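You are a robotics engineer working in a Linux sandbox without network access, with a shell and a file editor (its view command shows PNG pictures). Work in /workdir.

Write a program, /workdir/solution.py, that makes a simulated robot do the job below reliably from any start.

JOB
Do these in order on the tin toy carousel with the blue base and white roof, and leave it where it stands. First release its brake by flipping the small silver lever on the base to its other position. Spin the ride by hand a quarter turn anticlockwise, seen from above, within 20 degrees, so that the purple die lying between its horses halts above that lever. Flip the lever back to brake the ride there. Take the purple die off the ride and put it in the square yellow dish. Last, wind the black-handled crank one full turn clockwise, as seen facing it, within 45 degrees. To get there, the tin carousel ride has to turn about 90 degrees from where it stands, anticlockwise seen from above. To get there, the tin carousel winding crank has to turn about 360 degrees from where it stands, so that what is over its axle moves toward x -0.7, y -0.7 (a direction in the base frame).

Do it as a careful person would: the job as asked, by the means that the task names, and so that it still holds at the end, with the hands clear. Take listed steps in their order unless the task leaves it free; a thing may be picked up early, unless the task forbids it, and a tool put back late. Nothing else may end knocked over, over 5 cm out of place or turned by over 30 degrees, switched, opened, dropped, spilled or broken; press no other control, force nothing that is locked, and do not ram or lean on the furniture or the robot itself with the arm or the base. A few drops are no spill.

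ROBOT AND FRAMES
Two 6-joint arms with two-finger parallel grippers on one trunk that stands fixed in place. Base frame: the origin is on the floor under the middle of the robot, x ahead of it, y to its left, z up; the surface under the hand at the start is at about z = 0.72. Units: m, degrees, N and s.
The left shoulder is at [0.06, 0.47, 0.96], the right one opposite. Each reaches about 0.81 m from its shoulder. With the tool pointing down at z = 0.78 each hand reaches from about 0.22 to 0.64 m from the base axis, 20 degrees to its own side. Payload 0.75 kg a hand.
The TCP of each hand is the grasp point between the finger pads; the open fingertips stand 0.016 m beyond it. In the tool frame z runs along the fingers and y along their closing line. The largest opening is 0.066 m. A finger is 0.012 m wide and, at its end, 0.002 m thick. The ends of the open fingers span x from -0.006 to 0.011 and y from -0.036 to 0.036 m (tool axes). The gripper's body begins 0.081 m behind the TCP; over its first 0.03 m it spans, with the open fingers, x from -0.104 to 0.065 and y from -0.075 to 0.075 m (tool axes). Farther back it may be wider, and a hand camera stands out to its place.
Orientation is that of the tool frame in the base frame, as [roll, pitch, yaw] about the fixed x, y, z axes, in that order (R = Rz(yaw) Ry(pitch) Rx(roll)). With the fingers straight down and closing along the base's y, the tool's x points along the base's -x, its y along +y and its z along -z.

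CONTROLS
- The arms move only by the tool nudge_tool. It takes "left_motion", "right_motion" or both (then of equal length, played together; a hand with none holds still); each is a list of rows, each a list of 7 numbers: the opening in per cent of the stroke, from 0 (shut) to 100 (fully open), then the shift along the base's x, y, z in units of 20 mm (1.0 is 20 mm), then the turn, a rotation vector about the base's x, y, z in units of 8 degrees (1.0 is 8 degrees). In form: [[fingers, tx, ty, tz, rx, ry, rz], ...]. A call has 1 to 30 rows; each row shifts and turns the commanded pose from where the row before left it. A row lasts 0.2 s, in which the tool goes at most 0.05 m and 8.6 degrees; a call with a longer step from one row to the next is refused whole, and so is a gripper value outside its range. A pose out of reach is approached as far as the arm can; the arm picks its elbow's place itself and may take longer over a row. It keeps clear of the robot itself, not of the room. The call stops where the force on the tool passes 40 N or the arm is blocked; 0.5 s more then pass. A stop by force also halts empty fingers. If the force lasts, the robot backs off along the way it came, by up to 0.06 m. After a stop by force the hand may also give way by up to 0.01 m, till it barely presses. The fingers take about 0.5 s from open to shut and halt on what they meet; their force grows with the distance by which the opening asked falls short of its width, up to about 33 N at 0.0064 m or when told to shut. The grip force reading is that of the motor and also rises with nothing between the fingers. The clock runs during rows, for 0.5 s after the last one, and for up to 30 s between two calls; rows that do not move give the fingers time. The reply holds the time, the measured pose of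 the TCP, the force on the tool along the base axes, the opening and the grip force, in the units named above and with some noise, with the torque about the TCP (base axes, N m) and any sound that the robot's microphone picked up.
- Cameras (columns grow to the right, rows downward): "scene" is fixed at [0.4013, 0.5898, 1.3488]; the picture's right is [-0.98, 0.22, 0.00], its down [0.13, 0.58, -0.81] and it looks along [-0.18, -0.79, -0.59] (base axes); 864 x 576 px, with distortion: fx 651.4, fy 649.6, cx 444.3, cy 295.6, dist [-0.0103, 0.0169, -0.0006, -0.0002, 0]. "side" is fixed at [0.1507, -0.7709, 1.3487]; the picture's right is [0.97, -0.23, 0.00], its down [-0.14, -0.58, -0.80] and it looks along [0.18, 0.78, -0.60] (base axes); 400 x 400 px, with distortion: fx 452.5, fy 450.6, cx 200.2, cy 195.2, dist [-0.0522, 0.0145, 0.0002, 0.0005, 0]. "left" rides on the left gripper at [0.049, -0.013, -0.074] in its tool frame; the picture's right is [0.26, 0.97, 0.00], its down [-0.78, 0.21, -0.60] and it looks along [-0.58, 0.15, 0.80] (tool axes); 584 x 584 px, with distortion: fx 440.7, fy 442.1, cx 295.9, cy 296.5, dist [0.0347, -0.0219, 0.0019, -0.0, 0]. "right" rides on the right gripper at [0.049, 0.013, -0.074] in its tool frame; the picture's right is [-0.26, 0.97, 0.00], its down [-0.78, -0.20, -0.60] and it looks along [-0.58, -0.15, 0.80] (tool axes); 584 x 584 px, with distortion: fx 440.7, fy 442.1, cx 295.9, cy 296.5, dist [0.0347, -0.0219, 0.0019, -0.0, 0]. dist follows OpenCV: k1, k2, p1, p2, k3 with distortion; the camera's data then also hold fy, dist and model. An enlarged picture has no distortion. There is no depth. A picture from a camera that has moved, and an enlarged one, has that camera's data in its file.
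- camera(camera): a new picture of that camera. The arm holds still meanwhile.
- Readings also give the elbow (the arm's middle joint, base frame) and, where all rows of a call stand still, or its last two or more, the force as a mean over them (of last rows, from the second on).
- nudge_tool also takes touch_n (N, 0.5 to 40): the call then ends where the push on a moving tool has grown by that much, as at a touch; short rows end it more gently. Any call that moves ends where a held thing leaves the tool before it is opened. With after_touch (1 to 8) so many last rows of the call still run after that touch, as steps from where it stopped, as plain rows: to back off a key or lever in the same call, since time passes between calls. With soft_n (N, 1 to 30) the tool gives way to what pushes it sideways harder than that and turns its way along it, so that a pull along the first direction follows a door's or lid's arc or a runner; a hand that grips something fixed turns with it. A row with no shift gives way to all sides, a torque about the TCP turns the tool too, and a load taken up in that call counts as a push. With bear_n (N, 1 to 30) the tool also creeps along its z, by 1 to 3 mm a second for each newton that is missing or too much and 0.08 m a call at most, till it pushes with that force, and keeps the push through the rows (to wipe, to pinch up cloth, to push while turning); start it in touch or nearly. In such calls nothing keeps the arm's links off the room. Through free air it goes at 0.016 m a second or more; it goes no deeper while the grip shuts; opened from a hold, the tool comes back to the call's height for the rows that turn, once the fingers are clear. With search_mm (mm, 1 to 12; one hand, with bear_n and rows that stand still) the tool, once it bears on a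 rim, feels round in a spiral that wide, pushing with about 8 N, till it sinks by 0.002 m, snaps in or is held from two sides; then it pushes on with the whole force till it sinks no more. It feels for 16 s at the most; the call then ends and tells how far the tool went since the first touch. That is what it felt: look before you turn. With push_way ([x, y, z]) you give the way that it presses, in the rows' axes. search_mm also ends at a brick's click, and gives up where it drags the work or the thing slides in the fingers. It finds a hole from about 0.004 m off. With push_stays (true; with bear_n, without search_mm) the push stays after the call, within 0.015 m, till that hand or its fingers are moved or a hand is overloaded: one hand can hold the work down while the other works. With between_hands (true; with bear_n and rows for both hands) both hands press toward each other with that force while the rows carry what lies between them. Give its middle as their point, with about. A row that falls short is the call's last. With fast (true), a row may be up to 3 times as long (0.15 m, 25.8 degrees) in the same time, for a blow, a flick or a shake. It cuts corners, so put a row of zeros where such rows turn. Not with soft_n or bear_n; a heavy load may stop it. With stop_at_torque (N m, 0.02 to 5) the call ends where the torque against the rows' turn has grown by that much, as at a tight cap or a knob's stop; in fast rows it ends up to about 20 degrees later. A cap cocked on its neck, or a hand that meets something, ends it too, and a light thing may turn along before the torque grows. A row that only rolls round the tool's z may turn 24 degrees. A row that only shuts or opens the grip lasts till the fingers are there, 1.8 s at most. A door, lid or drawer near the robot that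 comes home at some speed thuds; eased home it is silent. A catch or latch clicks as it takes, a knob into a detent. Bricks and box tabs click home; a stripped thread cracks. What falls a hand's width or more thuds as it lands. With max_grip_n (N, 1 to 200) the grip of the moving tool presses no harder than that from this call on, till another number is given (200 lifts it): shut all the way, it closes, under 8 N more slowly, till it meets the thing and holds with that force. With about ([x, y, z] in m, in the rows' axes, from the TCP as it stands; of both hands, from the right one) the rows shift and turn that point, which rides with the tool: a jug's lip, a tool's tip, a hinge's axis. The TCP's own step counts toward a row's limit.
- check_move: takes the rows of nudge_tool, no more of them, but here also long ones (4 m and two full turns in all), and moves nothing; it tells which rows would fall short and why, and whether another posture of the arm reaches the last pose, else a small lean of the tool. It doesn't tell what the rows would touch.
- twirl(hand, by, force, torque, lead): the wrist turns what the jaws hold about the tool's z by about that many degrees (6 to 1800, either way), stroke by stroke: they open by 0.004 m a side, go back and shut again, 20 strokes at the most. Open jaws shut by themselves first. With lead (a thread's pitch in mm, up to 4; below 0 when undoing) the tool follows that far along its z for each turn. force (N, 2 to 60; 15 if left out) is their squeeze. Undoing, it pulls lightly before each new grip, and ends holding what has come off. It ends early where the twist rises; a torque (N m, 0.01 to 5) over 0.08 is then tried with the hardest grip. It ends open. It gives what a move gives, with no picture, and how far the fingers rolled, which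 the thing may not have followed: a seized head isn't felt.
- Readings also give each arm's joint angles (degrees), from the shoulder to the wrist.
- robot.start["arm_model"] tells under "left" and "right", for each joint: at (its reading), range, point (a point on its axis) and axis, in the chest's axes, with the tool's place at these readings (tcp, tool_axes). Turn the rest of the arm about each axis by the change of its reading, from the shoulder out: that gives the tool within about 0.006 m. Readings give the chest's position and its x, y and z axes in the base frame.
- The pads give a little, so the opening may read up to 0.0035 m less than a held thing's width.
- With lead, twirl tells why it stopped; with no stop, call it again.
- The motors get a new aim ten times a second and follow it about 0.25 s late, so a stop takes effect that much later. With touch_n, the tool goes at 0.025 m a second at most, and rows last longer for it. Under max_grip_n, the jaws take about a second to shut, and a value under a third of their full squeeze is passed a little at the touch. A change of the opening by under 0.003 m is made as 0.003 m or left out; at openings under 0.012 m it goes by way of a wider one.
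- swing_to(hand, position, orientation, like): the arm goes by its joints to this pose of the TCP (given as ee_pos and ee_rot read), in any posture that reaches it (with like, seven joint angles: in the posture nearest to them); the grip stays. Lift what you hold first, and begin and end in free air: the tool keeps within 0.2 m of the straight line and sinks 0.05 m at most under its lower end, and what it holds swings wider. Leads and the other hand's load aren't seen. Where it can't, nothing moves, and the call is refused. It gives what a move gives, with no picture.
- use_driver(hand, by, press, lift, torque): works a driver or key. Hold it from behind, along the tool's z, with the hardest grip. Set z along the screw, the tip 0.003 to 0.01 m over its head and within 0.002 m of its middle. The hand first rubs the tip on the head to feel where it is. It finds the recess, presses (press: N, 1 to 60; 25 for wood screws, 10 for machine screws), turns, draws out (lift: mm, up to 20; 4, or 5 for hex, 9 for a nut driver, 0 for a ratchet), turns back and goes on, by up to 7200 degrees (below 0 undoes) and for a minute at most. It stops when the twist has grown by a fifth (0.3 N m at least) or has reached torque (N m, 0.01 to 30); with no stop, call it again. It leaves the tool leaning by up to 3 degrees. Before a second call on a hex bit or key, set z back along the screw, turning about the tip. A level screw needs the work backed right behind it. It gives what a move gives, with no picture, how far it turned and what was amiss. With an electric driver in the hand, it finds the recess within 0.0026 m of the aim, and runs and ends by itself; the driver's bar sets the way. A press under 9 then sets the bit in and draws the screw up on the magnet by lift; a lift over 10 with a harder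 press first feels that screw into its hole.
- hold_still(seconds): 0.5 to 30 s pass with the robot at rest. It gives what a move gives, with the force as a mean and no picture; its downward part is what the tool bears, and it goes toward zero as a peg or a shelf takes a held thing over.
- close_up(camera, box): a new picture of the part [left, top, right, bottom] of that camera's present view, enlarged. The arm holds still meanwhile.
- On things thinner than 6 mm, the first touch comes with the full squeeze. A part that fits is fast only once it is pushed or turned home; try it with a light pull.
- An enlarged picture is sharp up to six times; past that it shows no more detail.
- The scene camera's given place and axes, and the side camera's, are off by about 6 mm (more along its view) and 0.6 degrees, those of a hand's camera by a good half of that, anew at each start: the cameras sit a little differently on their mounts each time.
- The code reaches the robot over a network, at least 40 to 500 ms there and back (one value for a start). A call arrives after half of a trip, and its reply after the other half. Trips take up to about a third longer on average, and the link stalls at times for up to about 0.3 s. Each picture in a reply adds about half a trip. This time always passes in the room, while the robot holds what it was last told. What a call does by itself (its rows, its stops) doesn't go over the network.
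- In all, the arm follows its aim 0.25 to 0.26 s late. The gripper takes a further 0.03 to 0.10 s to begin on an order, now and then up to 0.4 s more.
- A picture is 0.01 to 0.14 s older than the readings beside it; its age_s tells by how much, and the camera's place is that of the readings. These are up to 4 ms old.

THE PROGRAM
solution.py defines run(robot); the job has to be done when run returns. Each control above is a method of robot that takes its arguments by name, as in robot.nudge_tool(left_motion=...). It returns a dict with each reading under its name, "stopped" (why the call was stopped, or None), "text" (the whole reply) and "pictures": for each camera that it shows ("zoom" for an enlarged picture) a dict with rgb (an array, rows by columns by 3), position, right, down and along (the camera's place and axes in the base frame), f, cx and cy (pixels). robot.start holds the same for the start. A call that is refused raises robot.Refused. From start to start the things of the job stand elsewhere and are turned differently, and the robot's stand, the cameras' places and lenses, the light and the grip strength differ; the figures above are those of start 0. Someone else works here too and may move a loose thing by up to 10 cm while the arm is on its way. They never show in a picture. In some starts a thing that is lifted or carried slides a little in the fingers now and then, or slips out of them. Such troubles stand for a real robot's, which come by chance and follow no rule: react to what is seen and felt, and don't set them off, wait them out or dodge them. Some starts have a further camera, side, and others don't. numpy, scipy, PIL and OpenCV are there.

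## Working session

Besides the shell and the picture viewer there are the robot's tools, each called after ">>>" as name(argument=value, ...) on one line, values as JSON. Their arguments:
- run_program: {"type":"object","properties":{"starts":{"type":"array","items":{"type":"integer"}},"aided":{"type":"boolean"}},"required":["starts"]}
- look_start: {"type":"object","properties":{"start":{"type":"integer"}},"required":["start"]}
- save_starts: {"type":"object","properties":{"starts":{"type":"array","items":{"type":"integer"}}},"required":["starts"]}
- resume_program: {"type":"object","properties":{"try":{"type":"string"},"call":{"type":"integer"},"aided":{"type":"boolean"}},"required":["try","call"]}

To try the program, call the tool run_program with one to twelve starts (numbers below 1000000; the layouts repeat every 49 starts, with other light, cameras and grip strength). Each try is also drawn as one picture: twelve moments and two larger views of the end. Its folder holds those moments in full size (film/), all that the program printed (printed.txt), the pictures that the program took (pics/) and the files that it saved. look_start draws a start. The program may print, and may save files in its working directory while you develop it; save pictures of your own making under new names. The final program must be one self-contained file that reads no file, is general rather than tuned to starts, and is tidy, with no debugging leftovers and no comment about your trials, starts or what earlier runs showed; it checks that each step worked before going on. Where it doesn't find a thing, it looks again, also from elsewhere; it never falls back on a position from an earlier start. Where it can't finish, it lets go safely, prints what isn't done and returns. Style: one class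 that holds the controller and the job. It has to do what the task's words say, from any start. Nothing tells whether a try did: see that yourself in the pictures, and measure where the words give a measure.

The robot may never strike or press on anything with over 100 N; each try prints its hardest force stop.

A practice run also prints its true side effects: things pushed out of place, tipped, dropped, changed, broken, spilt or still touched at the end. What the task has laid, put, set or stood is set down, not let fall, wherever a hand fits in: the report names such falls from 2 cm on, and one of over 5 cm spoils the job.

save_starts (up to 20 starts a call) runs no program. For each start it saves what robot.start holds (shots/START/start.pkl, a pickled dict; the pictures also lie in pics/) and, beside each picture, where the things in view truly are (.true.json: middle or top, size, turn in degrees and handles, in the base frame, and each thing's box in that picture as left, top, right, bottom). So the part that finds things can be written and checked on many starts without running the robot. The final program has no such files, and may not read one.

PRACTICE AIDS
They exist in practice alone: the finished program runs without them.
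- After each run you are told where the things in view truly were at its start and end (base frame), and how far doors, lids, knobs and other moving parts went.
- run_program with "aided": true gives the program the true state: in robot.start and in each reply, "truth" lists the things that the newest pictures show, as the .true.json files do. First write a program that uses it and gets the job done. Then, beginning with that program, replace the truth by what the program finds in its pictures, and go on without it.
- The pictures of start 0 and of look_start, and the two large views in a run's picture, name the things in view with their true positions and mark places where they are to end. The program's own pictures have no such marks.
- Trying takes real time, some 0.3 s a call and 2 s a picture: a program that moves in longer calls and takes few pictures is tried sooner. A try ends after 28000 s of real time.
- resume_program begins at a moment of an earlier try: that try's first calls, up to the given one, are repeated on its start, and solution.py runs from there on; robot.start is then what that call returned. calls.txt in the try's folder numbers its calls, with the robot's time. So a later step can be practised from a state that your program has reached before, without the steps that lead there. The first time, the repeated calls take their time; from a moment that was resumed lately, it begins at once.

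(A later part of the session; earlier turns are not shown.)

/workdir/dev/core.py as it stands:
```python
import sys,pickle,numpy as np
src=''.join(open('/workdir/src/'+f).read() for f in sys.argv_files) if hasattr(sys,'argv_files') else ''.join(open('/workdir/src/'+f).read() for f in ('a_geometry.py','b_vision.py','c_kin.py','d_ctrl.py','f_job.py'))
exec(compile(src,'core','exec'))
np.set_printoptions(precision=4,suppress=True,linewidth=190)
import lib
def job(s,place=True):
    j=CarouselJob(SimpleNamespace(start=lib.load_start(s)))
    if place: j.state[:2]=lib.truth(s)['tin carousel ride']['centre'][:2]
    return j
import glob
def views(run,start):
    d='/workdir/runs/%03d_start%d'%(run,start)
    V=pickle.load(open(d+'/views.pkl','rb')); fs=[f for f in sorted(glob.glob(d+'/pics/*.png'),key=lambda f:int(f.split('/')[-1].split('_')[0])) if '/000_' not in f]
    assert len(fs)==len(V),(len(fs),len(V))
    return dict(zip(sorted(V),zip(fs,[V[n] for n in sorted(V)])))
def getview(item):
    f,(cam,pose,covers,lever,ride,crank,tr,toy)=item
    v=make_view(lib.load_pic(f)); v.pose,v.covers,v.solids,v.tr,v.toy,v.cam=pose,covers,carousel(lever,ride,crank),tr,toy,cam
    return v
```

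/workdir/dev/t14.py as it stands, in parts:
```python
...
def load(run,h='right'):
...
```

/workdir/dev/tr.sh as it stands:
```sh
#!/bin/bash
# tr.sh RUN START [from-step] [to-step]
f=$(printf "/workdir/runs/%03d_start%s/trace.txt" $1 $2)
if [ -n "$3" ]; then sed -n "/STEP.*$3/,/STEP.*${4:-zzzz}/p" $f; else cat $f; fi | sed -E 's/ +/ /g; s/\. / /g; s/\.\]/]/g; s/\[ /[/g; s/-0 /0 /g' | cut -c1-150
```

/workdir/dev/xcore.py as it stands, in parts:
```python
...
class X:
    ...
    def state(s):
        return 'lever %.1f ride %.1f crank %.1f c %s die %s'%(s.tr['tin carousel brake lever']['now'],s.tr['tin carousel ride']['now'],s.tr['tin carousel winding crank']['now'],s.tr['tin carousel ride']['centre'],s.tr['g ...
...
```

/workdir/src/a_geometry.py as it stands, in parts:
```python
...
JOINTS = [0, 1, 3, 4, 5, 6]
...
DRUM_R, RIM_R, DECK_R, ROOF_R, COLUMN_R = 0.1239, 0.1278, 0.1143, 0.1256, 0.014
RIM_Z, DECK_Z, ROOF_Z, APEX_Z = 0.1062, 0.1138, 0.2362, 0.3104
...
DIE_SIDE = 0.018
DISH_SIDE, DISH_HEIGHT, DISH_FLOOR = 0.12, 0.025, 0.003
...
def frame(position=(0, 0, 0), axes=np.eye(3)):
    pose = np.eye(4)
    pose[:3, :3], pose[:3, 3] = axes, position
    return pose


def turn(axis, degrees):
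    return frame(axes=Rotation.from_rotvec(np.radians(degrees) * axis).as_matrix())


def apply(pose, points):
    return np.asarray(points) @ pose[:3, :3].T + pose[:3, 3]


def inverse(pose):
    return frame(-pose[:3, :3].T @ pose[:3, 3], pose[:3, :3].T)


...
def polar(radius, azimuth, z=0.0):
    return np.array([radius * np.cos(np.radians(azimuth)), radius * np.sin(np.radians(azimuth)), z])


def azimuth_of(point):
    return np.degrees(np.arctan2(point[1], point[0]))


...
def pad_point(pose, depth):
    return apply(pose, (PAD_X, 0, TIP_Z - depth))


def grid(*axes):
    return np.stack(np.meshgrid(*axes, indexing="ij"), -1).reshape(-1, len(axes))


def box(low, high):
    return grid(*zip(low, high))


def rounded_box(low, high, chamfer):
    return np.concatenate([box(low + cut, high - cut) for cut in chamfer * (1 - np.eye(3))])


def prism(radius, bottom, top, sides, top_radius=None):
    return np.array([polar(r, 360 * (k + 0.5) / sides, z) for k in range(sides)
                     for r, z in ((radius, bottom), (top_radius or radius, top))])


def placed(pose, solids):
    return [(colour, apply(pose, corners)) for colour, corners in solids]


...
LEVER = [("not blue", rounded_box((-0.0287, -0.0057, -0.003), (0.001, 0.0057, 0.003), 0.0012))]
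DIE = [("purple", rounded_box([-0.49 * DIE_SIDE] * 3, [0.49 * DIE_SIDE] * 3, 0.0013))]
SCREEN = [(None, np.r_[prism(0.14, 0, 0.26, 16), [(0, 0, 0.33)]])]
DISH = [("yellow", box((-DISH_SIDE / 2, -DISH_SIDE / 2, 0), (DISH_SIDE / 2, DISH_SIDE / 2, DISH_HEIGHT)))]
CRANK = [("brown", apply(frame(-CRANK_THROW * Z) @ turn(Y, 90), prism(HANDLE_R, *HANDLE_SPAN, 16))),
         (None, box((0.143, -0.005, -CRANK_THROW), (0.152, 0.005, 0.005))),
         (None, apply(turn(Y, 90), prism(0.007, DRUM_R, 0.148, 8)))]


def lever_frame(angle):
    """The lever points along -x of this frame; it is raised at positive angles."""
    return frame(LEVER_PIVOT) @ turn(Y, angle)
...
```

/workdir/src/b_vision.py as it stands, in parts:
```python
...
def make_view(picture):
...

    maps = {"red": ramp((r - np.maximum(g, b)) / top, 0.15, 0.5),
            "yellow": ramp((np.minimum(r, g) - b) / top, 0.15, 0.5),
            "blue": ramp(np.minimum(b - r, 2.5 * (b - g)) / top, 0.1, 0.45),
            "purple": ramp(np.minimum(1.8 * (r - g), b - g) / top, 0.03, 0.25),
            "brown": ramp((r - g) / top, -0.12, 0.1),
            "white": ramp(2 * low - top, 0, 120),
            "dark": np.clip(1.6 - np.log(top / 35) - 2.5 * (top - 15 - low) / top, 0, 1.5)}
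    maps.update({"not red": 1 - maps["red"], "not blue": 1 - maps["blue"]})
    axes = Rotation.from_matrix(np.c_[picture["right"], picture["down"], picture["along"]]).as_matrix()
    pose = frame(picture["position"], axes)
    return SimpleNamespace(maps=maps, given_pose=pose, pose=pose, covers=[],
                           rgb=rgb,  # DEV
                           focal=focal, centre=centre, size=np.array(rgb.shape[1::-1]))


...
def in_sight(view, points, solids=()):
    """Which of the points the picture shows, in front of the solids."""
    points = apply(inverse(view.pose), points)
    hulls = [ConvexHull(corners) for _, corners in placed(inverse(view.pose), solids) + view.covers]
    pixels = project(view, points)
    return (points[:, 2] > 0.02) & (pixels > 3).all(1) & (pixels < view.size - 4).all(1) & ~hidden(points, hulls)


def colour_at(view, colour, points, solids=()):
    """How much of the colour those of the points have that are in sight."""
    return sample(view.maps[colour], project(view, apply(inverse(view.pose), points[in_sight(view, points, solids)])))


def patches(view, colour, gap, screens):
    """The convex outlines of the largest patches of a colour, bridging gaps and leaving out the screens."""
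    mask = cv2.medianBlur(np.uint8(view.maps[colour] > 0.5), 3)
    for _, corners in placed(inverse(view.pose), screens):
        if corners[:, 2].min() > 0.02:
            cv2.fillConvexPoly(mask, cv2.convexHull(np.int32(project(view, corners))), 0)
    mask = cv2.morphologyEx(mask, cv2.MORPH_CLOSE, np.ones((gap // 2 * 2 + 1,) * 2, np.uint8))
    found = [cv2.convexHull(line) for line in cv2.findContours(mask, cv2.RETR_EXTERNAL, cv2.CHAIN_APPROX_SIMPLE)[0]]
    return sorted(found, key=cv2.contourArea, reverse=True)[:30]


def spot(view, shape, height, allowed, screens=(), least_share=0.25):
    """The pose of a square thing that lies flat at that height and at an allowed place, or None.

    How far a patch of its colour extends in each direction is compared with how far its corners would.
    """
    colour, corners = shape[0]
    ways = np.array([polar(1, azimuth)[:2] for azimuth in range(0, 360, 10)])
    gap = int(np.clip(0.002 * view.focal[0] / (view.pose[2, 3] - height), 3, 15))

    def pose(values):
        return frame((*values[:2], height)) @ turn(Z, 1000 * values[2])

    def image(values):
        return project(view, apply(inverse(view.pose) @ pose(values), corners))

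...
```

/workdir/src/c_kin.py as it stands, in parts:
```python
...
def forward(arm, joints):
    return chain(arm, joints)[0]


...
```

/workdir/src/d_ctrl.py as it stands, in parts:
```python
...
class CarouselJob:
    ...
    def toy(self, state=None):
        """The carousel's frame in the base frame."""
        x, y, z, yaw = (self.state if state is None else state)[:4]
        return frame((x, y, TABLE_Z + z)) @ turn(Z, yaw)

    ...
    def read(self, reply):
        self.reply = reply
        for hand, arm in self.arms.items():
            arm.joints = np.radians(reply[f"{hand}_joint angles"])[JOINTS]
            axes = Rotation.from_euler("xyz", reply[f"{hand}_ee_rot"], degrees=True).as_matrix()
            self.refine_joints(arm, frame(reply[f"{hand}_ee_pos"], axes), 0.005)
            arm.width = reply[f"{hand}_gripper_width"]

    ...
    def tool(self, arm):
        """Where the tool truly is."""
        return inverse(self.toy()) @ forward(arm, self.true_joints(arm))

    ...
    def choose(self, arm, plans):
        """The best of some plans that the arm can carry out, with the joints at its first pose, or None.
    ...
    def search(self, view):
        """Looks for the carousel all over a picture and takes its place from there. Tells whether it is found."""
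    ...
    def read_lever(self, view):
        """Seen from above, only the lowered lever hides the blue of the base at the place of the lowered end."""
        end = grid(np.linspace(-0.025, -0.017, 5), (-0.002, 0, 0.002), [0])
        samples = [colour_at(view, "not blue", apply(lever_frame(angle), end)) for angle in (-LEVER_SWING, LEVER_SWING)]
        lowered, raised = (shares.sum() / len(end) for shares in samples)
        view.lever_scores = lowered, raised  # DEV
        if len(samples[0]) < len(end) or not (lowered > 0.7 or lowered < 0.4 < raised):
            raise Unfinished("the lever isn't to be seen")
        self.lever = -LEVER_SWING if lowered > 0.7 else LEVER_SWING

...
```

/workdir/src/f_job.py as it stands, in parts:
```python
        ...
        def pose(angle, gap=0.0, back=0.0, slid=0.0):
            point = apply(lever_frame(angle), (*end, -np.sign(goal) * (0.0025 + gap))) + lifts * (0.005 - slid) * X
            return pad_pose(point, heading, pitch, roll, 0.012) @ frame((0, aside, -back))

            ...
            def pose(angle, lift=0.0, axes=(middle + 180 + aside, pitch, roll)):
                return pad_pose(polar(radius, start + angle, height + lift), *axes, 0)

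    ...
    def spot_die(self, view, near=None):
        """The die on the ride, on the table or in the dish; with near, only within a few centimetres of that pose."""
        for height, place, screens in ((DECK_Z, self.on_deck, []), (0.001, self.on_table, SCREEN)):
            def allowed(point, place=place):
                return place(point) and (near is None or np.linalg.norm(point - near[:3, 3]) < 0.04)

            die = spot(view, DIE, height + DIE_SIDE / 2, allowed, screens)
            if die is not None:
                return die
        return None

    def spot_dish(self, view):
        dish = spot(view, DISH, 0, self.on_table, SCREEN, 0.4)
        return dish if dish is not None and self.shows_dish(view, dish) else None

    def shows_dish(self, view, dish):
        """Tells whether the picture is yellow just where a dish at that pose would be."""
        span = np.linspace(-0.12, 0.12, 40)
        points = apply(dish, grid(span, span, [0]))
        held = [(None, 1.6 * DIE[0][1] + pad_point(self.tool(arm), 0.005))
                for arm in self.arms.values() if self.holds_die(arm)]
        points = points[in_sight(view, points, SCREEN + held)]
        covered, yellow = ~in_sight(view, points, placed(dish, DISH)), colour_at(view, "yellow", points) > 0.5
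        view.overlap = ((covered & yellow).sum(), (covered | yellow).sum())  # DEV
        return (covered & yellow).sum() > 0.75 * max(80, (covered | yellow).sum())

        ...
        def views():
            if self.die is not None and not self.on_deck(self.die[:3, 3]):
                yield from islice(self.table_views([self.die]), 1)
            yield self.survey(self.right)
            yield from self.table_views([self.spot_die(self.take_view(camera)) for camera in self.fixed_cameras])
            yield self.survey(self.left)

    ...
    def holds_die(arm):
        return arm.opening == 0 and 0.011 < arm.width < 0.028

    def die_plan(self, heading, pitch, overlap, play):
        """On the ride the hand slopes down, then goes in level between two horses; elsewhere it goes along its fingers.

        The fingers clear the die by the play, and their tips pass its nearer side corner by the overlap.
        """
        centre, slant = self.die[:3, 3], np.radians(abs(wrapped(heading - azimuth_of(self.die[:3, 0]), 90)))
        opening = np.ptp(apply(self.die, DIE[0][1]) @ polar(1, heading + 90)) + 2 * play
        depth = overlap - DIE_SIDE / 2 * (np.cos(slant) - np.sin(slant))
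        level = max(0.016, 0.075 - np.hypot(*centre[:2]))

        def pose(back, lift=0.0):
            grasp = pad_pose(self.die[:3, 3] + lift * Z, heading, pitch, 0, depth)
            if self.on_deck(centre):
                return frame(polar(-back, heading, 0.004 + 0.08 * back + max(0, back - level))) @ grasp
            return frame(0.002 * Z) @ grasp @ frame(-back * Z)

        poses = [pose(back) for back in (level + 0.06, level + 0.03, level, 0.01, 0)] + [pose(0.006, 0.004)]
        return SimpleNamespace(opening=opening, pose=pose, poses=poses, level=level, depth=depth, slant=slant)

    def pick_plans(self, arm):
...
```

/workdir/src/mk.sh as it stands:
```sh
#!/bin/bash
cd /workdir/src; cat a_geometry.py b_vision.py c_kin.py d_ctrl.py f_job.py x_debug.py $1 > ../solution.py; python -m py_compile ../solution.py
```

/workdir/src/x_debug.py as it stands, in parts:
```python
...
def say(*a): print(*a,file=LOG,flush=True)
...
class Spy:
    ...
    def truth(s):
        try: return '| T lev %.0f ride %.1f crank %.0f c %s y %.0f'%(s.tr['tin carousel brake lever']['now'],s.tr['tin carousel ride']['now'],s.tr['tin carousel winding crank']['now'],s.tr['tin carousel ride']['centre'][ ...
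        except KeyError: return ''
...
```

View /workdir/dev/o.png

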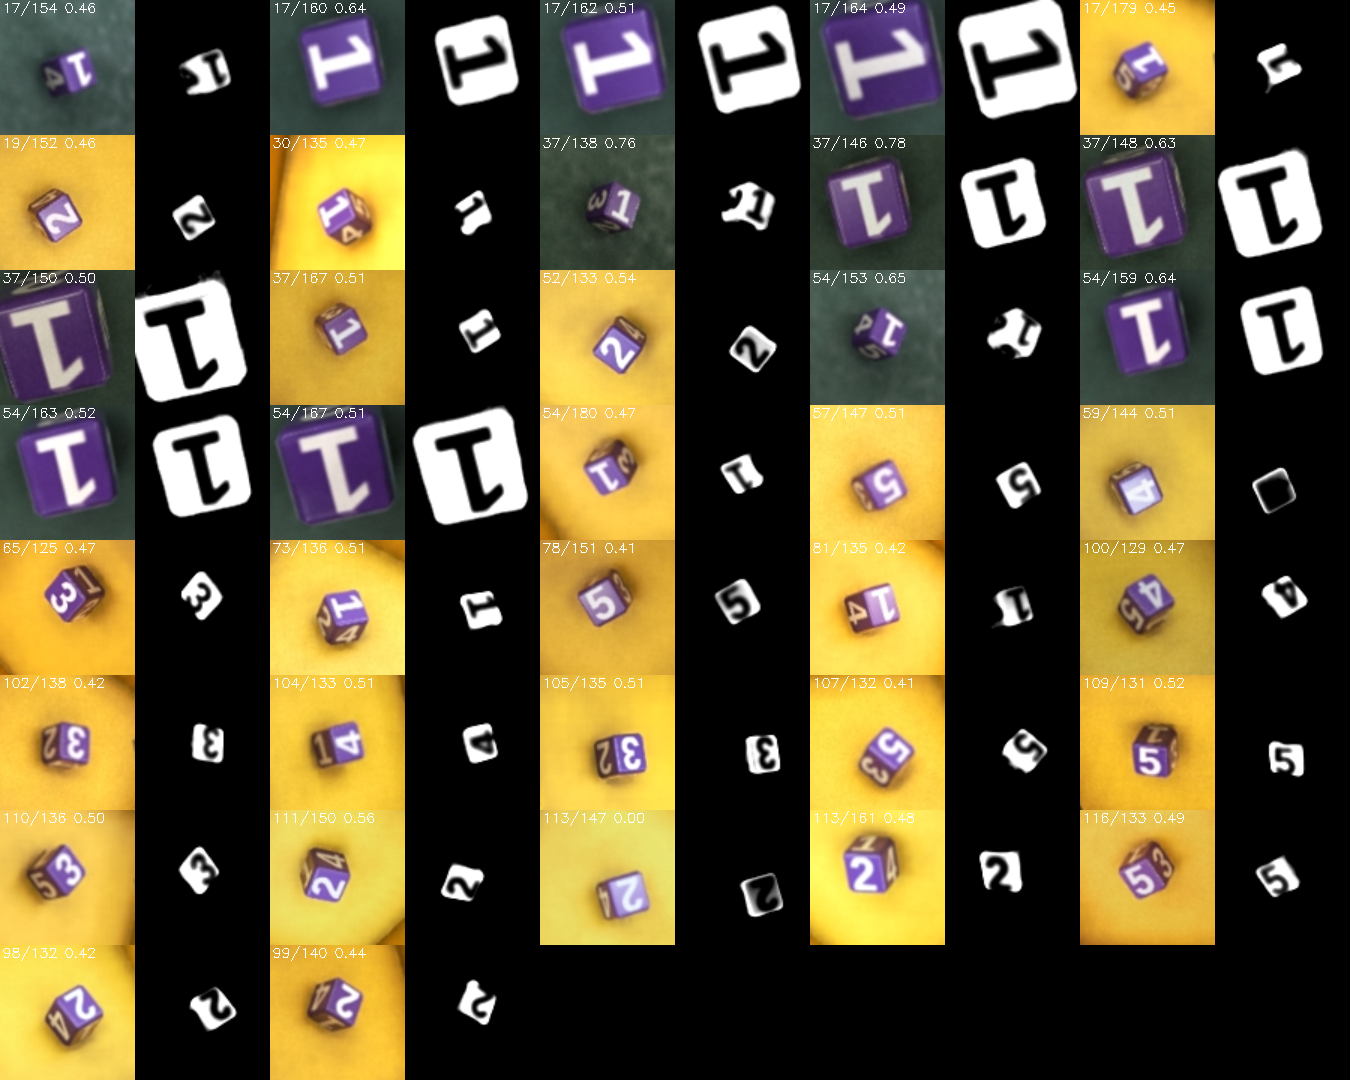

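```bash
cd /workdir/src; python - <<'E'
def edit(name, pairs):
    s=open(name).read()
    for a,b in pairs:
        assert s.count(a)==1,(name,s.count(a),a)
        s=s.replace(a,b)
    open(name,'w').write(s)
edit('b_vision.py',[
('''    maps.update({"not red": 1 - maps["red"], "not blue": 1 - maps["blue"]})''','''    maps.update({f"not {colour}": 1 - maps[colour] for colour in ("red", "yellow", "blue")})'''),
("cv2.RETR_EXTERNAL","cv2.RETR_LIST"),
('''def spot(view, shape, height, allowed, screens=(), least_share=0.25):''','''def spot(view, colour, corners, height, allowed, screens=(), least_share=0.25):'''),
("    colour, corners = shape[0]\n",""),
])
edit('a_geometry.py',[
('''DIE = [("purple", rounded_box([-0.49 * DIE_SIDE] * 3, [0.49 * DIE_SIDE] * 3, 0.0013))]
''',''),
('''DISH = [("yellow", box((-DISH_SIDE / 2, -DISH_SIDE / 2, 0), (DISH_SIDE / 2, DISH_SIDE / 2, DISH_HEIGHT)))]
''',''),
('''         (None, apply(turn(Y, 90), prism(0.007, DRUM_R, 0.148, 8)))]
''','''         (None, apply(turn(Y, 90), prism(0.007, DRUM_R, 0.148, 8)))]
DIE_CORNERS = rounded_box([-0.49 * DIE_SIDE] * 3, [0.49 * DIE_SIDE] * 3, 0.0013)
DISH_CORNERS = box((-DISH_SIDE / 2, -DISH_SIDE / 2, 0), (DISH_SIDE / 2, DISH_SIDE / 2, DISH_HEIGHT))
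DIE=[("purple",DIE_CORNERS)]; DISH=[("yellow",DISH_CORNERS)]  # DEV
'''),
])
edit('f_job.py',[
('''        """The die on the ride, on the table or in the dish; with near, only within a few centimetres of that pose."""
        for height, place, screens in ((DECK_Z, self.on_deck, []), (0.001, self.on_table, SCREEN)):
            def allowed(point, place=place):
                return place(point) and (near is None or np.linalg.norm(point - near[:3, 3]) < 0.04)

            die = spot(view, DIE, height + DIE_SIDE / 2, allowed, screens)
            if die is not None:
                return die
        return None
''','''        """The die on the ride, in the dish or on the table; with near, only within a few centimetres of that pose.

        In the dish's yellow light only its top looks purple.
        """
        span = np.linspace(-0.008, 0.008, 9)
        for colour, height, place, screens in (("purple", DECK_Z, self.on_deck, []),
                                               ("not yellow", DISH_FLOOR, self.in_dish, []),
                                               ("purple", 0, self.on_table, SCREEN)):
            def allowed(point, place=place):
                return place(point) and (near is None or np.linalg.norm(point - near[:3, 3]) < 0.04)

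            die = spot(view, colour, DIE_CORNERS, height + DIE_SIDE / 2, allowed, screens)
            if die is not None:
                if colour == "purple" or colour_at(view, "purple", apply(die, grid(span, span, span[-1:]))).sum() > 4:
                    return die
        return None
'''),
("spot(view, DISH, 0, self.on_table, SCREEN, 0.4)",'spot(view, "yellow", DISH_CORNERS, 0, self.on_table, SCREEN, 0.4)'),
("1.6 * DIE[0][1] +","1.6 * DIE_CORNERS +"),
("apply(self.die, DIE[0][1])","apply(self.die, DIE_CORNERS)"),
('''        covered, yellow = ~in_sight(view, points, placed(dish, DISH)), colour_at(view, "yellow", points) > 0.5
''','''        covered = ~in_sight(view, points, [(None, apply(dish, DISH_CORNERS))])
        yellow = colour_at(view, "yellow", points) > 0.5
'''),
])
edit('d_ctrl.py',[
("not (lowered > 0.7 or lowered < 0.4 < raised)","not (lowered > 0.8 or lowered < 0.6 < raised)"),
("if lowered > 0.7 else","if lowered > 0.8 else"),
])
E
cd ../dev; cat > t47.py <<'E'
from core import *
import sys,re
span=np.linspace(-0.008,0.008,9); fp=0; N=0
for d in sorted(glob.glob('/workdir/runs/02[789]_start*')):
    run,s=int(d.split('/')[-1][:3]),int(d.split('start')[-1])
    V=views(run,s); out=[]; T=open(d+'/trace.txt').read()
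    for n,item in V.items():
        tr=item[1][6]; t=tr.get('game die'); ds=tr.get('finished badge dish')
        if ds is None or not re.search(r'(die|dish|overlap) (none )?%d\b'%n,T): continue
        v=getview(item); dish=inverse(v.toy)@frame((*ds['centre'][:2],0.72))@turn(Z,ds['yaw'])
        die=spot(v,'not yellow',DIE_CORNERS,0.012,lambda q:np.abs(apply(inverse(dish),q)[:2]).max()<0.075)
        inside=t is not None and np.abs(apply(inverse(v.toy@dish),np.array(t['centre']))).max()<0.05
        if inside or die is not None:
            out.append('%s%d:%.2f/%s'%('' if inside else 'FP',n,v.score,'-' if die is None else '%.0f'%colour_at(v,'purple',apply(die,grid(span,span,span[-1:]))).sum()))
        else: N+=1
    print(run,s,*out)
print(N)
E
python t47.py
```

```text
27 17 179:0.91/47 180:0.81/57
27 19 152:0.87/41 153:0.76/55
27 30 135:0.93/46 136:0.92/60
27 37 167:0.88/47 168:0.84/59
28 52 133:0.82/38 134:0.85/53
28 54 180:0.89/49 181:0.81/56
28 57 FP140:0.36/0 147:0.89/44 148:0.89/57
28 59 144:0.86/17 145:0.78/27
28 65 125:0.90/49 126:0.97/58
28 73 136:0.85/49 137:0.95/60
28 78 151:0.84/35 152:0.86/52
28 81 135:0.93/33 136:0.82/55
29 100 129:0.93/42 130:0.92/56
29 102 138:0.92/46 139:0.89/57
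29 104 133:0.81/39 134:0.84/60
29 105 FP91:0.43/0 135:0.92/42 136:0.84/59
29 107 132:0.94/41 133:0.87/57
29 109 131:0.93/45 132:0.98/59
29 110 136:0.84/45 137:0.90/63
29 111 FP143:0.37/0 150:0.92/43 151:0.89/56
29 113 FP140:0.50/0 147:0.89/21 155:0.00/- 156:0.90/41 157:0.00/- 161:0.96/43 162:0.95/57
29 116 133:0.88/45 134:0.96/58
29 98 132:0.90/39 133:0.94/60
29 99 140:0.91/45 141:0.95/58
227
```

```bash
cd /workdir/dev; cat > t48.py <<'E'
from core import *
import sys
for s in eval(sys.argv[1]):
    j=job(s); j.state[4]=90; j.table=frame(j.toy()[:3,3]); t=lib.truth(s)['finished badge dish']; j.dish=inverse(j.toy())@frame((*t['centre'][:2],0.72))@turn(Z,t['yaw'])
    for a in j.arms.values(): a.joints=j.PARK.copy()
    print(s,j.state[:2]); ys=np.arange(0.24,-0.33,-0.04); print('      '+' '.join('%4.0f'%(100*y) for y in ys))
    for x in np.arange(0.04,-0.28,-0.04):
        row=[]
        for y in ys:
            p=np.array([x,y,0.009]); r=np.hypot(x,y)
            if r<0.11: row.append('    '); continue
            if r<0.134: p[:2]*=0.134/r
            j.die=frame(p)@turn(Z,azimuth_of(p)+20); plans=j.pick_plans(j.right); best=None
            for a in (j.right,j.left):
                q=j.choose(a,plans)
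                if q and (best is None or q.score>best[0].score+0.006): best=(q,a)
                if best and best[0].score>-0.005: break
            row.append('   -' if best is None else '%s%3.0f'%(best[1].hand[0],min(best[0].name[4],best[0].name[5])))
        print('%5.0f '%(100*x)+' '.join(row))
E
time python t48.py "(0,19,5)"
```

```text
0 [0.52 0.  ]
        24   20   16   12    8    4   -0   -4   -8  -12  -16  -20  -24  -28  -32
    4 l  6 l  6 l  4 l  0                          r -4 r  1 r  3 r  6 r  6 r  6
    0 l  6 l  6 l  3 l  0                          r  0 r  4 r  6 r  5 r  6 r  6
   -4 l  6 l  6 l  2 l  0                          r -3 r  4 r  6 r  4 r  2 r  5
   -8 l  6 l  6 l  3 l -3 l  0                r  0 r  0 r  4 r  6 r  4 r  3 r  6
  -12 l  6 l  6 l  4 l  0 l -4 l -4 r -4 r -1 r  1 r  3 r  6 r  6 r  6 r -2 r  6
  -16 l  6 l  6 l  5 l  6 l  4 r  3 r  4 r  2 r  2 r  4 r  6 r  6 r  6 r  2 r  4
  -20 l  6 l  6 l  6 r  4 r  2 r  6 r  6 r  6 r  6 r  6 r  6 r  6 r  6 r  6 r  6
  -24 l  6 l  6 l  6 r  4 r  4 r  6 r  6 r  6 r  6 r  6 r  6 r  6 r  6 r  6 r  6
19 [ 0.47 -0.05]
        24   20   16   12    8    4   -0   -4   -8  -12  -16  -20  -24  -28  -32
    4 l  6 l  6 l  4 l  0                          r  0 r  4 r  6 r  6 r  6 r -0
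    0 l  6 l  6 l  4 l  0                          r -2 r  4 r  6 r  6 r  3 r -0
   -4 l  6 l  6 l  1 l  0                          r -2 r  4 r  6 r  3 r  3 r  6
   -8 l  6 l  6 l  3 l -3 l  0                r  0 r  3 r  4 r  6 r  5 r  3 r  2
  -12 l  6 l  6 l  4 l  1 r -4 r -4    - r -4 r  1 r  3 r  3 r  6 r  6 r  4 r  3
  -16 l  6 l  6 l  5 l  1 r -1 l  1 r -2 r -1 r  2 r  1 r  6 r  6 r  6 r  6 r  6
  -20 l  6 l  6 r  2 r  3 r  3 r  4 r -1 r  1 r  3 r  6 r  6 r  6 r  6 r  6 r  6
  -24 l  4 l  4 l  2 l  2 l -1 l -1 r -2 r  2 r  3 r  3 r  4 r  4 r  4 r  4 r  4
5 [0.57 0.1 ]
        24   20   16   12    8    4   -0   -4   -8  -12  -16  -20  -24  -28  -32
    4 l  6 l  4 l  4 l -3                             - r  1 r  1 r  2 r  2 r  2
    0 l  6 l  6 l  3 l  0                          r -4 r  1 r  4 r  4 r  4 r  3
   -4 l  6 l  6 l  4 l  0                          r  0 r  1 r  4 r  6 r  6 r  5
   -8 l  6 l  6 l  2 l -3 l  0                r  0 r  3 r  4 r  6 r  6 r  6 r  6
  -12 l  6 l  6 l  4 l  1 l -3 l  0 l  0 r  0 r  2 r  4 r  6 r  6 r  6 r  6 r  5
  -16 l  6 l  6 l  5 l  6 l  2 l  3 l  3 r  4 r  2 r  3 r  6 r  6 r  6 r  6 r  3
  -20 l  6 l  6 l  6 l  6 l  6 l  6 l  6 r  4 r  6 r  6 r  6 r  6 r  6 r  6 r  6
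  -24 l  6 l  6 l  6 l  6 l  6 l  6 r  1 r  4 r  6 r  6 r  6 r  6 r  6 r  6 r  6
real	6m20.200s
user	6m16.444s
sys	0m0.160s
```

```bash
cd /workdir/src; cat > e20.py <<'E'
def exp(j):
    rng=np.random.default_rng(int(1e4*abs(j.robot.start['right_ee_pos'][0]+j.robot.start['left_ee_pos'][1]+j.robot.start['left_force'][0])))
    j.wind_crank=lambda: True
    j.fixed_cameras=['scene']; done=set()
    def once(k):
        if k in done: return False
        done.add(k); say('INJECT',j.robot.n,k); return True
    fd,pd,fl,rd=j.find_dish,j.pick_die,j.flip_lever,j.read
    def find_dish():
        fd()
        if once('dish'): j.dish=frame(polar(0.07,rng.uniform(0,360)))@j.dish
    def pick_die():
        if once('die'): j.die=turn(Z,rng.choice([-12,12]))@frame(-0.025*X)@j.die
        return pd()
    def flip(goal):
        if goal<0 and once('toy'): j.state[:2]+=polar(0.06,rng.uniform(100,260))[:2]
        fl(goal)
    count=[int(rng.integers(3,8))]
    def read(reply):
        rd(reply)
        for a in j.arms.values():
            if j.holds_die(a):
                count[0]-=1
                if count[0]<=0 and once('slip'):
                    j.robot.nudge_tool(**{a.hand+'_motion':[[55,0,0,0,0,0,0]]*3+[[0,0,0,0,0,0,0]]*3}); rd(j.robot.log[-1][2]); say('  dropped at',pad_point(j.tool(a),0.005))
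    j.find_dish,j.pick_die,j.flip_lever,j.read=find_dish,pick_die,flip,read
    j.run()
E
./mk.sh e20.py
```

```text
(no output)
```

>>> run_program(starts=[119,120,121,123,126,129], aided=true)

```text
start 119: the program ran to its end; ended at 264 s after 185 calls; force stops 0; side effects: none; picture: runs/030_start119/film.png
truly, at the start (base frame, m): tin carousel brake lever middle [0.38, -0.049, 0.763], turned to -0.0 degrees (shut 0.0, open 50.0); tin carousel ride middle [0.52, -0.05, 0.95], turned to 0.0 degrees (shut 0.0, open 360.0); game die middle [0.527, 0.007, 0.843], turned -118.0 degrees; finished badge dish middle [0.441, -0.423, 0.732], turned 124.0 degrees; tin carousel winding crank middle [0.404, 0.066, 0.744], turned to -0.0 degrees (shut 0.0, open 360.0); tin carousel middle [0.52, -0.05, 0.773], turned -135.0 degrees
truly, at the end (base frame, m): tin carousel brake lever middle [0.381, -0.048, 0.763], turned to 0.0 degrees (shut 0.0, open 50.0); tin carousel ride middle [0.521, -0.049, 0.95], turned to 88.0 degrees (shut 0.0, open 360.0); game die middle [0.433, -0.425, 0.733], turned 14.0 degrees; finished badge dish middle [0.442, -0.423, 0.732], turned 124.0 degrees; tin carousel winding crank middle [0.405, 0.066, 0.744], turned to 0.0 degrees (shut 0.0, open 360.0); toy truck middle [0.33, -0.61, 0.733], turned -140.0 degrees
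truly, parts that move: tin carousel brake lever turns from 0 (shut) to 50 (open) degrees: -0 at the start, -0 to 50 on the way, 0 at the end; tin carousel ride turns from 0 (shut) to 360 (open) degrees: 0 at the start, -0.7 to 88 on the way, 88 at the end; tin carousel winding crank turns from 0 (shut) to 360 (open) degrees: -0 at the start, -0 to -0 on the way, 0 at the end
Setback in braking the ride: the carousel isn't where it was
Setback in putting the die in the dish: the die isn't where it was
The job is done.
cpu 41

start 120: the program ran to its end; ended at 303 s after 215 calls; force stops 0; side effects: none; picture: runs/030_start120/film.png
truly, at the start (base frame, m): tin carousel brake lever middle [0.38, 0.051, 0.763], turned to -0.0 degrees (shut 0.0, open 50.0); tin carousel ride middle [0.52, 0.05, 0.95], turned to 0.0 degrees (shut 0.0, open 360.0); game die middle [0.53, 0.101, 0.843], turned 15.0 degrees; finished badge dish middle [0.5, -0.308, 0.732], turned 110.0 degrees; tin carousel winding crank middle [0.404, 0.166, 0.744], turned to -0.0 degrees (shut 0.0, open 360.0); tin carousel middle [0.52, 0.05, 0.773], turned -135.0 degrees
truly, at the end (base frame, m): tin carousel brake lever middle [0.38, 0.051, 0.763], turned to -0.0 degrees (shut 0.0, open 50.0); tin carousel ride middle [0.52, 0.05, 0.95], turned to 90.0 degrees (shut 0.0, open 360.0); game die middle [0.506, -0.307, 0.733], turned 140.0 degrees; finished badge dish middle [0.5, -0.308, 0.732], turned 110.0 degrees; tin carousel winding crank middle [0.404, 0.166, 0.744], turned to 0.0 degrees (shut 0.0, open 360.0); toy truck middle [0.33, -0.51, 0.733], turned -140.0 degrees; toy robot middle [0.36, -0.67, 0.786], turned -90.0 degrees; soft dusting brush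 middle [0.48, -0.57, 0.74], turned -90.0 degrees
truly, parts that move: tin carousel brake lever turns from 0 (shut) to 50 (open) degrees: -0 at the start, -0 to 50 on the way, -0 at the end; tin carousel ride turns from 0 (shut) to 360 (open) degrees: 0 at the start, -1.9 to 90 on the way, 90 at the end; tin carousel winding crank turns from 0 (shut) to 360 (open) degrees: -0 at the start, -0 to -0 on the way, 0 at the end
Setback in braking the ride: the carousel isn't where it was
Setback in putting the die in the dish: the die isn't where it was
Setback in putting the die in the dish: the die has slipped out
The job is done.
cpu 48

start 121: the program ran to its end; ended at 396 s after 214 calls; force stops 0; side effects: none; picture: runs/030_start121/film.png
truly, at the start (base frame, m): tin carousel brake lever middle [0.38, -0.049, 0.763], turned to -0.0 degrees (shut 0.0, open 50.0); tin carousel ride middle [0.52, -0.05, 0.95], turned to 0.0 degrees (shut 0.0, open 360.0); game die middle [0.517, 0.024, 0.843], turned -147.0 degrees; finished badge dish middle [0.399, -0.378, 0.732], turned -26.0 degrees; tin carousel winding crank middle [0.404, 0.066, 0.744], turned to -0.0 degrees (shut 0.0, open 360.0); tin carousel middle [0.52, -0.05, 0.773], turned -135.0 degrees
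truly, at the end (base frame, m): tin carousel brake lever middle [0.38, -0.049, 0.763], turned to -0.0 degrees (shut 0.0, open 50.0); tin carousel ride middle [0.52, -0.05, 0.95], turned to 87.5 degrees (shut 0.0, open 360.0); game die middle [0.393, -0.382, 0.733], turned 150.0 degrees; finished badge dish middle [0.399, -0.378, 0.732], turned -26.0 degrees; tin carousel winding crank middle [0.404, 0.066, 0.744], turned to -0.0 degrees (shut 0.0, open 360.0); toy truck middle [0.33, -0.61, 0.733], turned -140.0 degrees
truly, parts that move: tin carousel brake lever turns from 0 (shut) to 50 (open) degrees: -0 at the start, -0 to 50 on the way, -0 at the end; tin carousel ride turns from 0 (shut) to 360 (open) degrees: 0 at the start, -1.8 to 87.5 on the way, 87.5 at the end; tin carousel winding crank turns from 0 (shut) to 360 (open) degrees: -0 at the start, -0 to -0 on the way, -0 at the end
Setback in braking the ride: the carousel isn't where it was
Setback in putting the die in the dish: the die isn't where it was
Setback in putting the die in the dish: the die has slipped out
The job is done.
cpu 47

start 123: the program ran to its end; ended at 346 s after 224 calls; force stops 0; side effects: none; picture: runs/030_start123/film.png
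truly, at the start (base frame, m): tin carousel brake lever middle [0.38, -0.099, 0.763], turned to -0.0 degrees (shut 0.0, open 50.0); tin carousel ride middle [0.52, -0.1, 0.95], turned to 0.0 degrees (shut 0.0, open 360.0); game die middle [0.501, -0.014, 0.843], turned 22.0 degrees; finished badge dish middle [0.527, -0.416, 0.732], turned -53.0 degrees; tin carousel winding crank middle [0.404, 0.016, 0.744], turned to -0.0 degrees (shut 0.0, open 360.0); tin carousel middle [0.52, -0.1, 0.773], turned -135.0 degrees
truly, at the end (base frame, m): tin carousel brake lever middle [0.38, -0.099, 0.763], turned to 0.0 degrees (shut 0.0, open 50.0); tin carousel ride middle [0.52, -0.1, 0.95], turned to 89.4 degrees (shut 0.0, open 360.0); game die middle [0.528, -0.411, 0.733], turned -30.0 degrees; finished badge dish middle [0.527, -0.416, 0.732], turned -53.0 degrees; tin carousel winding crank middle [0.404, 0.016, 0.744], turned to 0.0 degrees (shut 0.0, open 360.0); toy truck middle [0.33, -0.66, 0.733], turned -140.0 degrees
truly, parts that move: tin carousel brake lever turns from 0 (shut) to 50 (open) degrees: -0 at the start, -0 to 50 on the way, 0 at the end; tin carousel ride turns from 0 (shut) to 360 (open) degrees: 0 at the start, -1.2 to 89.5 on the way, 89.4 at the end; tin carousel winding crank turns from 0 (shut) to 360 (open) degrees: -0 at the start, -0 to -0 on the way, 0 at the end
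Setback in braking the ride: the carousel isn't where it was
Setback in putting the die in the dish: the die isn't where it was
Setback in putting the die in the dish: the die has slipped out
The job is done.
cpu 53

start 126: the program ran to its end; ended at 451 s after 281 calls; force stops 0; side effects: die on the floor; picture: runs/030_start126/film.png
truly, at the start (base frame, m): tin carousel brake lever middle [0.38, 0.001, 0.763], turned to -0.0 degrees (shut 0.0, open 50.0); tin carousel ride middle [0.52, 0.0, 0.95], turned to 0.0 degrees (shut 0.0, open 360.0); game die middle [0.519, 0.049, 0.843], turned 6.0 degrees; finished badge dish middle [0.338, -0.331, 0.732], turned -30.0 degrees; tin carousel winding crank middle [0.404, 0.116, 0.744], turned to -0.0 degrees (shut 0.0, open 360.0); tin carousel middle [0.52, 0.0, 0.773], turned -135.0 degrees
truly, at the end (base frame, m): tin carousel brake lever middle [0.38, 0.001, 0.763], turned to -0.0 degrees (shut 0.0, open 50.0); tin carousel ride middle [0.52, 0.0, 0.95], turned to 92.4 degrees (shut 0.0, open 360.0); game die middle [-0.537, 1.595, 0.009], turned 122.0 degrees; finished badge dish middle [0.338, -0.331, 0.732], turned -30.0 degrees; tin carousel winding crank middle [0.404, 0.116, 0.744], turned to -0.0 degrees (shut 0.0, open 360.0); toy truck middle [0.33, -0.56, 0.733], turned -140.0 degrees; toy robot middle [0.36, -0.72, 0.786], turned -90.0 degrees
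truly, parts that move: tin carousel brake lever turns from 0 (shut) to 50 (open) degrees: -0 at the start, -0 to 50 on the way, -0 at the end; tin carousel ride turns from 0 (shut) to 360 (open) degrees: 0 at the start, -1 to 92.6 on the way, 92.4 at the end; tin carousel winding crank turns from 0 (shut) to 360 (open) degrees: -0 at the start, -0 to -0 on the way, -0 at the end
Setback in braking the ride: the carousel isn't where it was
Setback in putting the die in the dish: the die isn't where it was
Setback in putting the die in the dish: the die isn't in the fingers
Setback in putting the die in the dish: the die isn't to be seen
Setback in putting the die in the dish: the die isn't to be seen
Setback in putting the die in the dish: the die isn't to be seen
Setback in putting the die in the dish: the die isn't to be seen
Not done: putting the die in the dish, checking the ride, winding the crank, checking the ride again
cpu 67

start 129: the program ran to its end; ended at 258 s after 181 calls; force stops 0; side effects: none; picture: runs/030_start129/film.png
truly, at the start (base frame, m): tin carousel brake lever middle [0.43, 0.001, 0.763], turned to -0.0 degrees (shut 0.0, open 50.0); tin carousel ride middle [0.57, 0.0, 0.95], turned to 0.0 degrees (shut 0.0, open 360.0); game die middle [0.575, 0.049, 0.843], turned 41.0 degrees; finished badge dish middle [0.406, -0.26, 0.732], turned 2.0 degrees; tin carousel winding crank middle [0.454, 0.116, 0.744], turned to -0.0 degrees (shut 0.0, open 360.0); tin carousel middle [0.57, 0.0, 0.773], turned -135.0 degrees
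truly, at the end (base frame, m): tin carousel brake lever middle [0.432, 0.003, 0.763], turned to -0.0 degrees (shut 0.0, open 50.0); tin carousel ride middle [0.572, 0.001, 0.95], turned to 89.4 degrees (shut 0.0, open 360.0); game die middle [0.411, -0.253, 0.733], turned -66.0 degrees; finished badge dish middle [0.406, -0.26, 0.732], turned 2.0 degrees; tin carousel winding crank middle [0.455, 0.117, 0.744], turned to 0.0 degrees (shut 0.0, open 360.0); toy truck middle [0.38, -0.56, 0.733], turned -140.0 degrees
truly, parts that move: tin carousel brake lever turns from 0 (shut) to 50 (open) degrees: -0 at the start, -0 to 50 on the way, -0 at the end; tin carousel ride turns from 0 (shut) to 360 (open) degrees: 0 at the start, -0.8 to 89.4 on the way, 89.4 at the end; tin carousel winding crank turns from 0 (shut) to 360 (open) degrees: -0 at the start, -0 to -0 on the way, 0 at the end
Setback in braking the ride: the carousel isn't where it was
Setback in putting the die in the dish: the die isn't where it was
The job is done.
cpu 41
```

```bash
cd /workdir/dev; for s in 119 120 121 123 126 129; do echo == $s; ./tr.sh 30 $s | sed -n '/INJECT.*slip/,$p' | grep -vE "look|parts|glide|plan" | head -14 | cut -c1-120; done; ./tr.sh 30 129 | grep -E "INJECT|SETB|grip" | tail -8
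```

```text
== 119
INJECT 155 slip
 dropped at [-0.0511 0.0115 0.1289]
 overlap 162 False 24/293
 overlap 163 True 470/495
 dish 163 [-65.8 -373.8 0 ] T [-80 -374 12]
 overlap 166 True 76/88
 dish 166 [-79.4 -375.1 0 ] T [-80 -374 12]
 overlap 168 True 209/216
 grip 171 r F [-12 -2 4] w 38.5 g 0
 die 174 [-84.1 -378.1 12 ] yaw 17 sc 0.75 T [-88 -376 13] yaw 15
 die 175 [-79.3 -387.4 9 ] yaw 22 sc 0.45 T [-88 -376 13] yaw 15
 overlap 174 True 450/467
 dish 174 [-75.3 -374.2 0 ] T [-79 -374 12]
STEP 175 checking the ride
== 120
INJECT 149 slip
 HEARD 150 thud
 dropped at [-0.186 -0.0567 0.2254]
SETBACK 153 <run_path>.Unfinished: the die has slipped out
STEP 153 putting the die in the dish
 die none 156
 grip 157 r F [8 2 -2] w 66.0 g 0
 die none 161
 die 162 [-132.7 -109.6 9 ] yaw 20 sc 0.48 T [-142 -97 9] yaw 18
 die 165 [-142.4 -96.2 9 ] yaw 16 sc 0.88 T [-142 -97 9] yaw 18
 die 166 [-142.9 -96.5 9 ] yaw 17 sc 0.85 T [-142 -97 9] yaw 18
 dish none 165
 grip 168 r F [3 2 -5] w 35.9 g 0
 die 171 [-142.2 -97.7 9 ] yaw 17 sc 0.76 T [-142 -97 9] yaw 18
== 121
INJECT 149 slip
 HEARD 150 thud
 dropped at [-0.1082 -0.2458 0.2225]
SETBACK 152 <run_path>.Unfinished: the die has slipped out
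STEP 152 putting the die in the dish
 die none 155
 grip 156 r F [10 -1 -4] w 65.9 g 0
 die 160 [-243.3 48.5 9 ] yaw 7 sc 0.60 T [-242 50 9] yaw 6
 die 161 [-243.4 48.3 9 ] yaw 6 sc 0.68 T [-242 50 9] yaw 6
 dish none 160
 grip 164 r F [4 2 -4] w 35.9 g 0
 die 168 [-244.4 49 9 ] yaw 5 sc 0.82 T [-242 50 9] yaw 6
 die 170 [-244 48.5 9 ] yaw 6 sc 0.95 T [-242 50 9] yaw 6
 die 172 [-243.8 48.8 9 ] yaw 5 sc 0.96 T [-242 50 9] yaw 6
== 123
INJECT 159 slip
 HEARD 160 thud
 dropped at [-0.235 -0.073 0.2957]
SETBACK 163 <run_path>.Unfinished: the die has slipped out
STEP 163 putting the die in the dish
 die none 167
 grip 168 r F [-3 -3 -2] w 66.0 g 0
 die none 173
 die 174 [-253.1 -29.6 9 ] yaw 18 sc 0.82 T [-237 -32 9] yaw 22
 die 177 [-235.8 -30.8 9 ] yaw 21 sc 0.52 T [-237 -32 9] yaw 22
 die 178 [-238.9 -33.2 9 ] yaw 21 sc 0.53 T [-237 -32 9] yaw 22
 dish none 177
 grip 180 r F [0 1 -10] w 36.0 g 0
 die 183 [-237.4 -33.2 9 ] yaw 21 sc 0.76 T [-237 -32 9] yaw 22
== 126
INJECT 148 slip
 HEARD 149 thud, thud, thud, thud
 dropped at [-0.1353 -0.0008 0.1974]
SETBACK 149 <run_path>.Unfinished: the die isn't in the fingers
STEP 149 putting the die in the dish
 grip 150 r F [7 19 -7] w 66.0 g 0
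 die none 154
 die none 155
 die none 158
 die none 161
 die none 164
 die none 166
 die none 172
 die none 177
== 129
INJECT 148 slip
 dropped at [-0.0456 0.0083 0.1297]
 overlap 156 False 29/323
 overlap 157 True 436/500
 dish 157 [-155 -265.2 0 ] T [-166 -261 12]
 overlap 160 True 157/157
 dish 160 [-162.8 -265.2 0 ] T [-166 -261 12]
 overlap 163 True 222/237
 grip 166 r F [-3 -2 -0] w 33.0 g 0
 die 170 [-157.4 -260.2 12 ] yaw 24 sc 0.90 T [-161 -254 13] yaw 25
 die 171 [-159 -259.1 12 ] yaw 26 sc 0.82 T [-161 -254 13] yaw 25
 overlap 170 True 419/451
 dish 170 [-163.1 -266.1 0 ] T [-166 -261 12]
STEP 171 checking the ride
 grip 117 r F [0 1 -7] w 32.7 g 0
SETBACK 122 <run_path>.Unfinished: the die isn't where it was
 grip 124 r F [-2 -5 -6] w 65.7 g 0
 grip 132 r F [0 1 -9] w 31.5 g 0
 grip 146 r F [-11 -17 7] w 22.5 g 34
INJECT 148 slip
 grip 166 r F [-3 -2 -0] w 33.0 g 0
 grip 172 r F [-4 -13 1] w 66.0 g 0
```

```bash
cd /workdir/dev; cat > t49.py <<'E'
from core import *
import sys
for d in sorted(sum([glob.glob('/workdir/runs/%03d_start*'%int(r)) for r in sys.argv[1:]],[])):
    L=pickle.load(open(d+'/log.pkl','rb')); s=int(d.split('start')[-1]); j=job(s%49 if s%49<39 else 0); c=np.r_[j.state[:2],0.72]; out=[]; prev={}
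    for n,(k,kw,r) in enumerate(L,1):
        if 'right_ee_pos' not in r: continue
        for h,a in j.arms.items():
            q=np.radians(r[h+'_joint angles'])[JOINTS]; w=r[h+'_gripper_width']
            if k=='swing_to' and kw['hand']==h and 0.011<w<0.028 and r[h+'_grip_force']>15:
                P=np.array([forward(a,x)[:3,3] for x in np.linspace(prev[h],q,12)])-c
                out.append('%s x>%.0f z<%.0f end %s'%(h[0],100*P[:,0].min(),100*P[:,2].max(),(100*P[-1]).round().astype(int)))
            prev[h]=q
    print(s,' | '.join(out))
E
python t49.py 27 29
```

```text
17 l x>-29 z<27 end [-29  16  27] | l x>-29 z<27 end [-23  -2  21] | l x>-23 z<21 end [-15 -17   8] | r x>-14 z<10 end [-12 -30   8] | r x>-12 z<9 end [-12 -39   9]
19 r x>-24 z<25 end [-24 -15  25] | r x>-24 z<25 end [-14 -28  22] | r x>-14 z<23 end [ -8 -37  23] | r x>-8 z<23 end [ -3 -32  10]
30 r x>-25 z<26 end [-25   0  26] | r x>-25 z<28 end [-10 -23  28] | r x>-10 z<35 end [ -9 -38  35] | r x>-9 z<35 end [ -4 -37   9]
37 l x>-21 z<24 end [-21   8  24] | l x>-21 z<24 end [-18  -1  19] | l x>-18 z<19 end [-18 -13  15] | l x>-18 z<15 end [-17 -14   8] | r x>-21 z<17 end [-21 -23  17] | r x>-21 z<17 end [-10 -29  15] | r x>-10 z<15 end [ -1 -40  13] | r x>-1 z<13 end [  3 -34   9]
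100 r x>-30 z<31 end [-30  -8  31] | r x>-30 z<31 end [-15 -23  18] | r x>-15 z<18 end [ -7 -36  10]
102 r x>-20 z<20 end [-20 -10  20] | r x>-20 z<20 end [-12 -28  15] | r x>-12 z<15 end [-11 -41  13] | r x>-12 z<13 end [-12 -40  10]
104 r x>-42 z<30 end [-42  -9  30] | r x>-42 z<30 end [-16 -20  28] | r x>-16 z<32 end [  1 -48  32] | r x>1 z<32 end [  4 -36   9]
105 r x>-26 z<25 end [-26 -11  25] | r x>-26 z<25 end [-12 -21  21] | r x>-12 z<21 end [ -9 -29  14] | r x>-9 z<14 end [ -6 -29   9]
107 r x>-19 z<23 end [-19  -5  23] | r x>-19 z<23 end [-12 -40  12] | r x>-12 z<12 end [-11 -35   9]
109 r x>-24 z<24 end [-24 -15  24] | r x>-24 z<28 end [-16 -26  28] | r x>-16 z<35 end [-13 -32  35] | r x>-13 z<35 end [ -4 -37   9]
110 r x>-24 z<27 end [-24  -7  27] | r x>-24 z<27 end [-12 -27  17] | r x>-12 z<17 end [-11 -44  11] | r x>-11 z<11 end [ -8 -40   9]
111 r x>-32 z<32 end [-32  -4  32] | r x>-32 z<32 end [-12 -24  29] | r x>-12 z<31 end [ -6 -52  31] | r x>-6 z<31 end [  4 -37   9]
113 r x>-31 z<26 end [-31 -11  26] | r x>-31 z<26 end [-18 -23  26] | r x>-18 z<32 end [-11 -39  32] | r x>-11 z<32 end [ -2 -38   9]
116 r x>-26 z<27 end [-26  -8  27] | r x>-26 z<27 end [-14 -22  23] | r x>-14 z<24 end [ -8 -35  24] | r x>-8 z<24 end [ -7 -37   9]
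98 r x>-20 z<22 end [-20  -5  22] | r x>-20 z<22 end [-11 -25  15] | r x>-12 z<15 end [-12 -37  12] | r x>-12 z<12 end [ -9 -33   9]
99 r x>-35 z<27 end [-35 -13  27] | r x>-35 z<27 end [-22 -26  25] | r x>-22 z<27 end [-15 -40  27] | r x>-15 z<27 end [ -6 -30   9]
```

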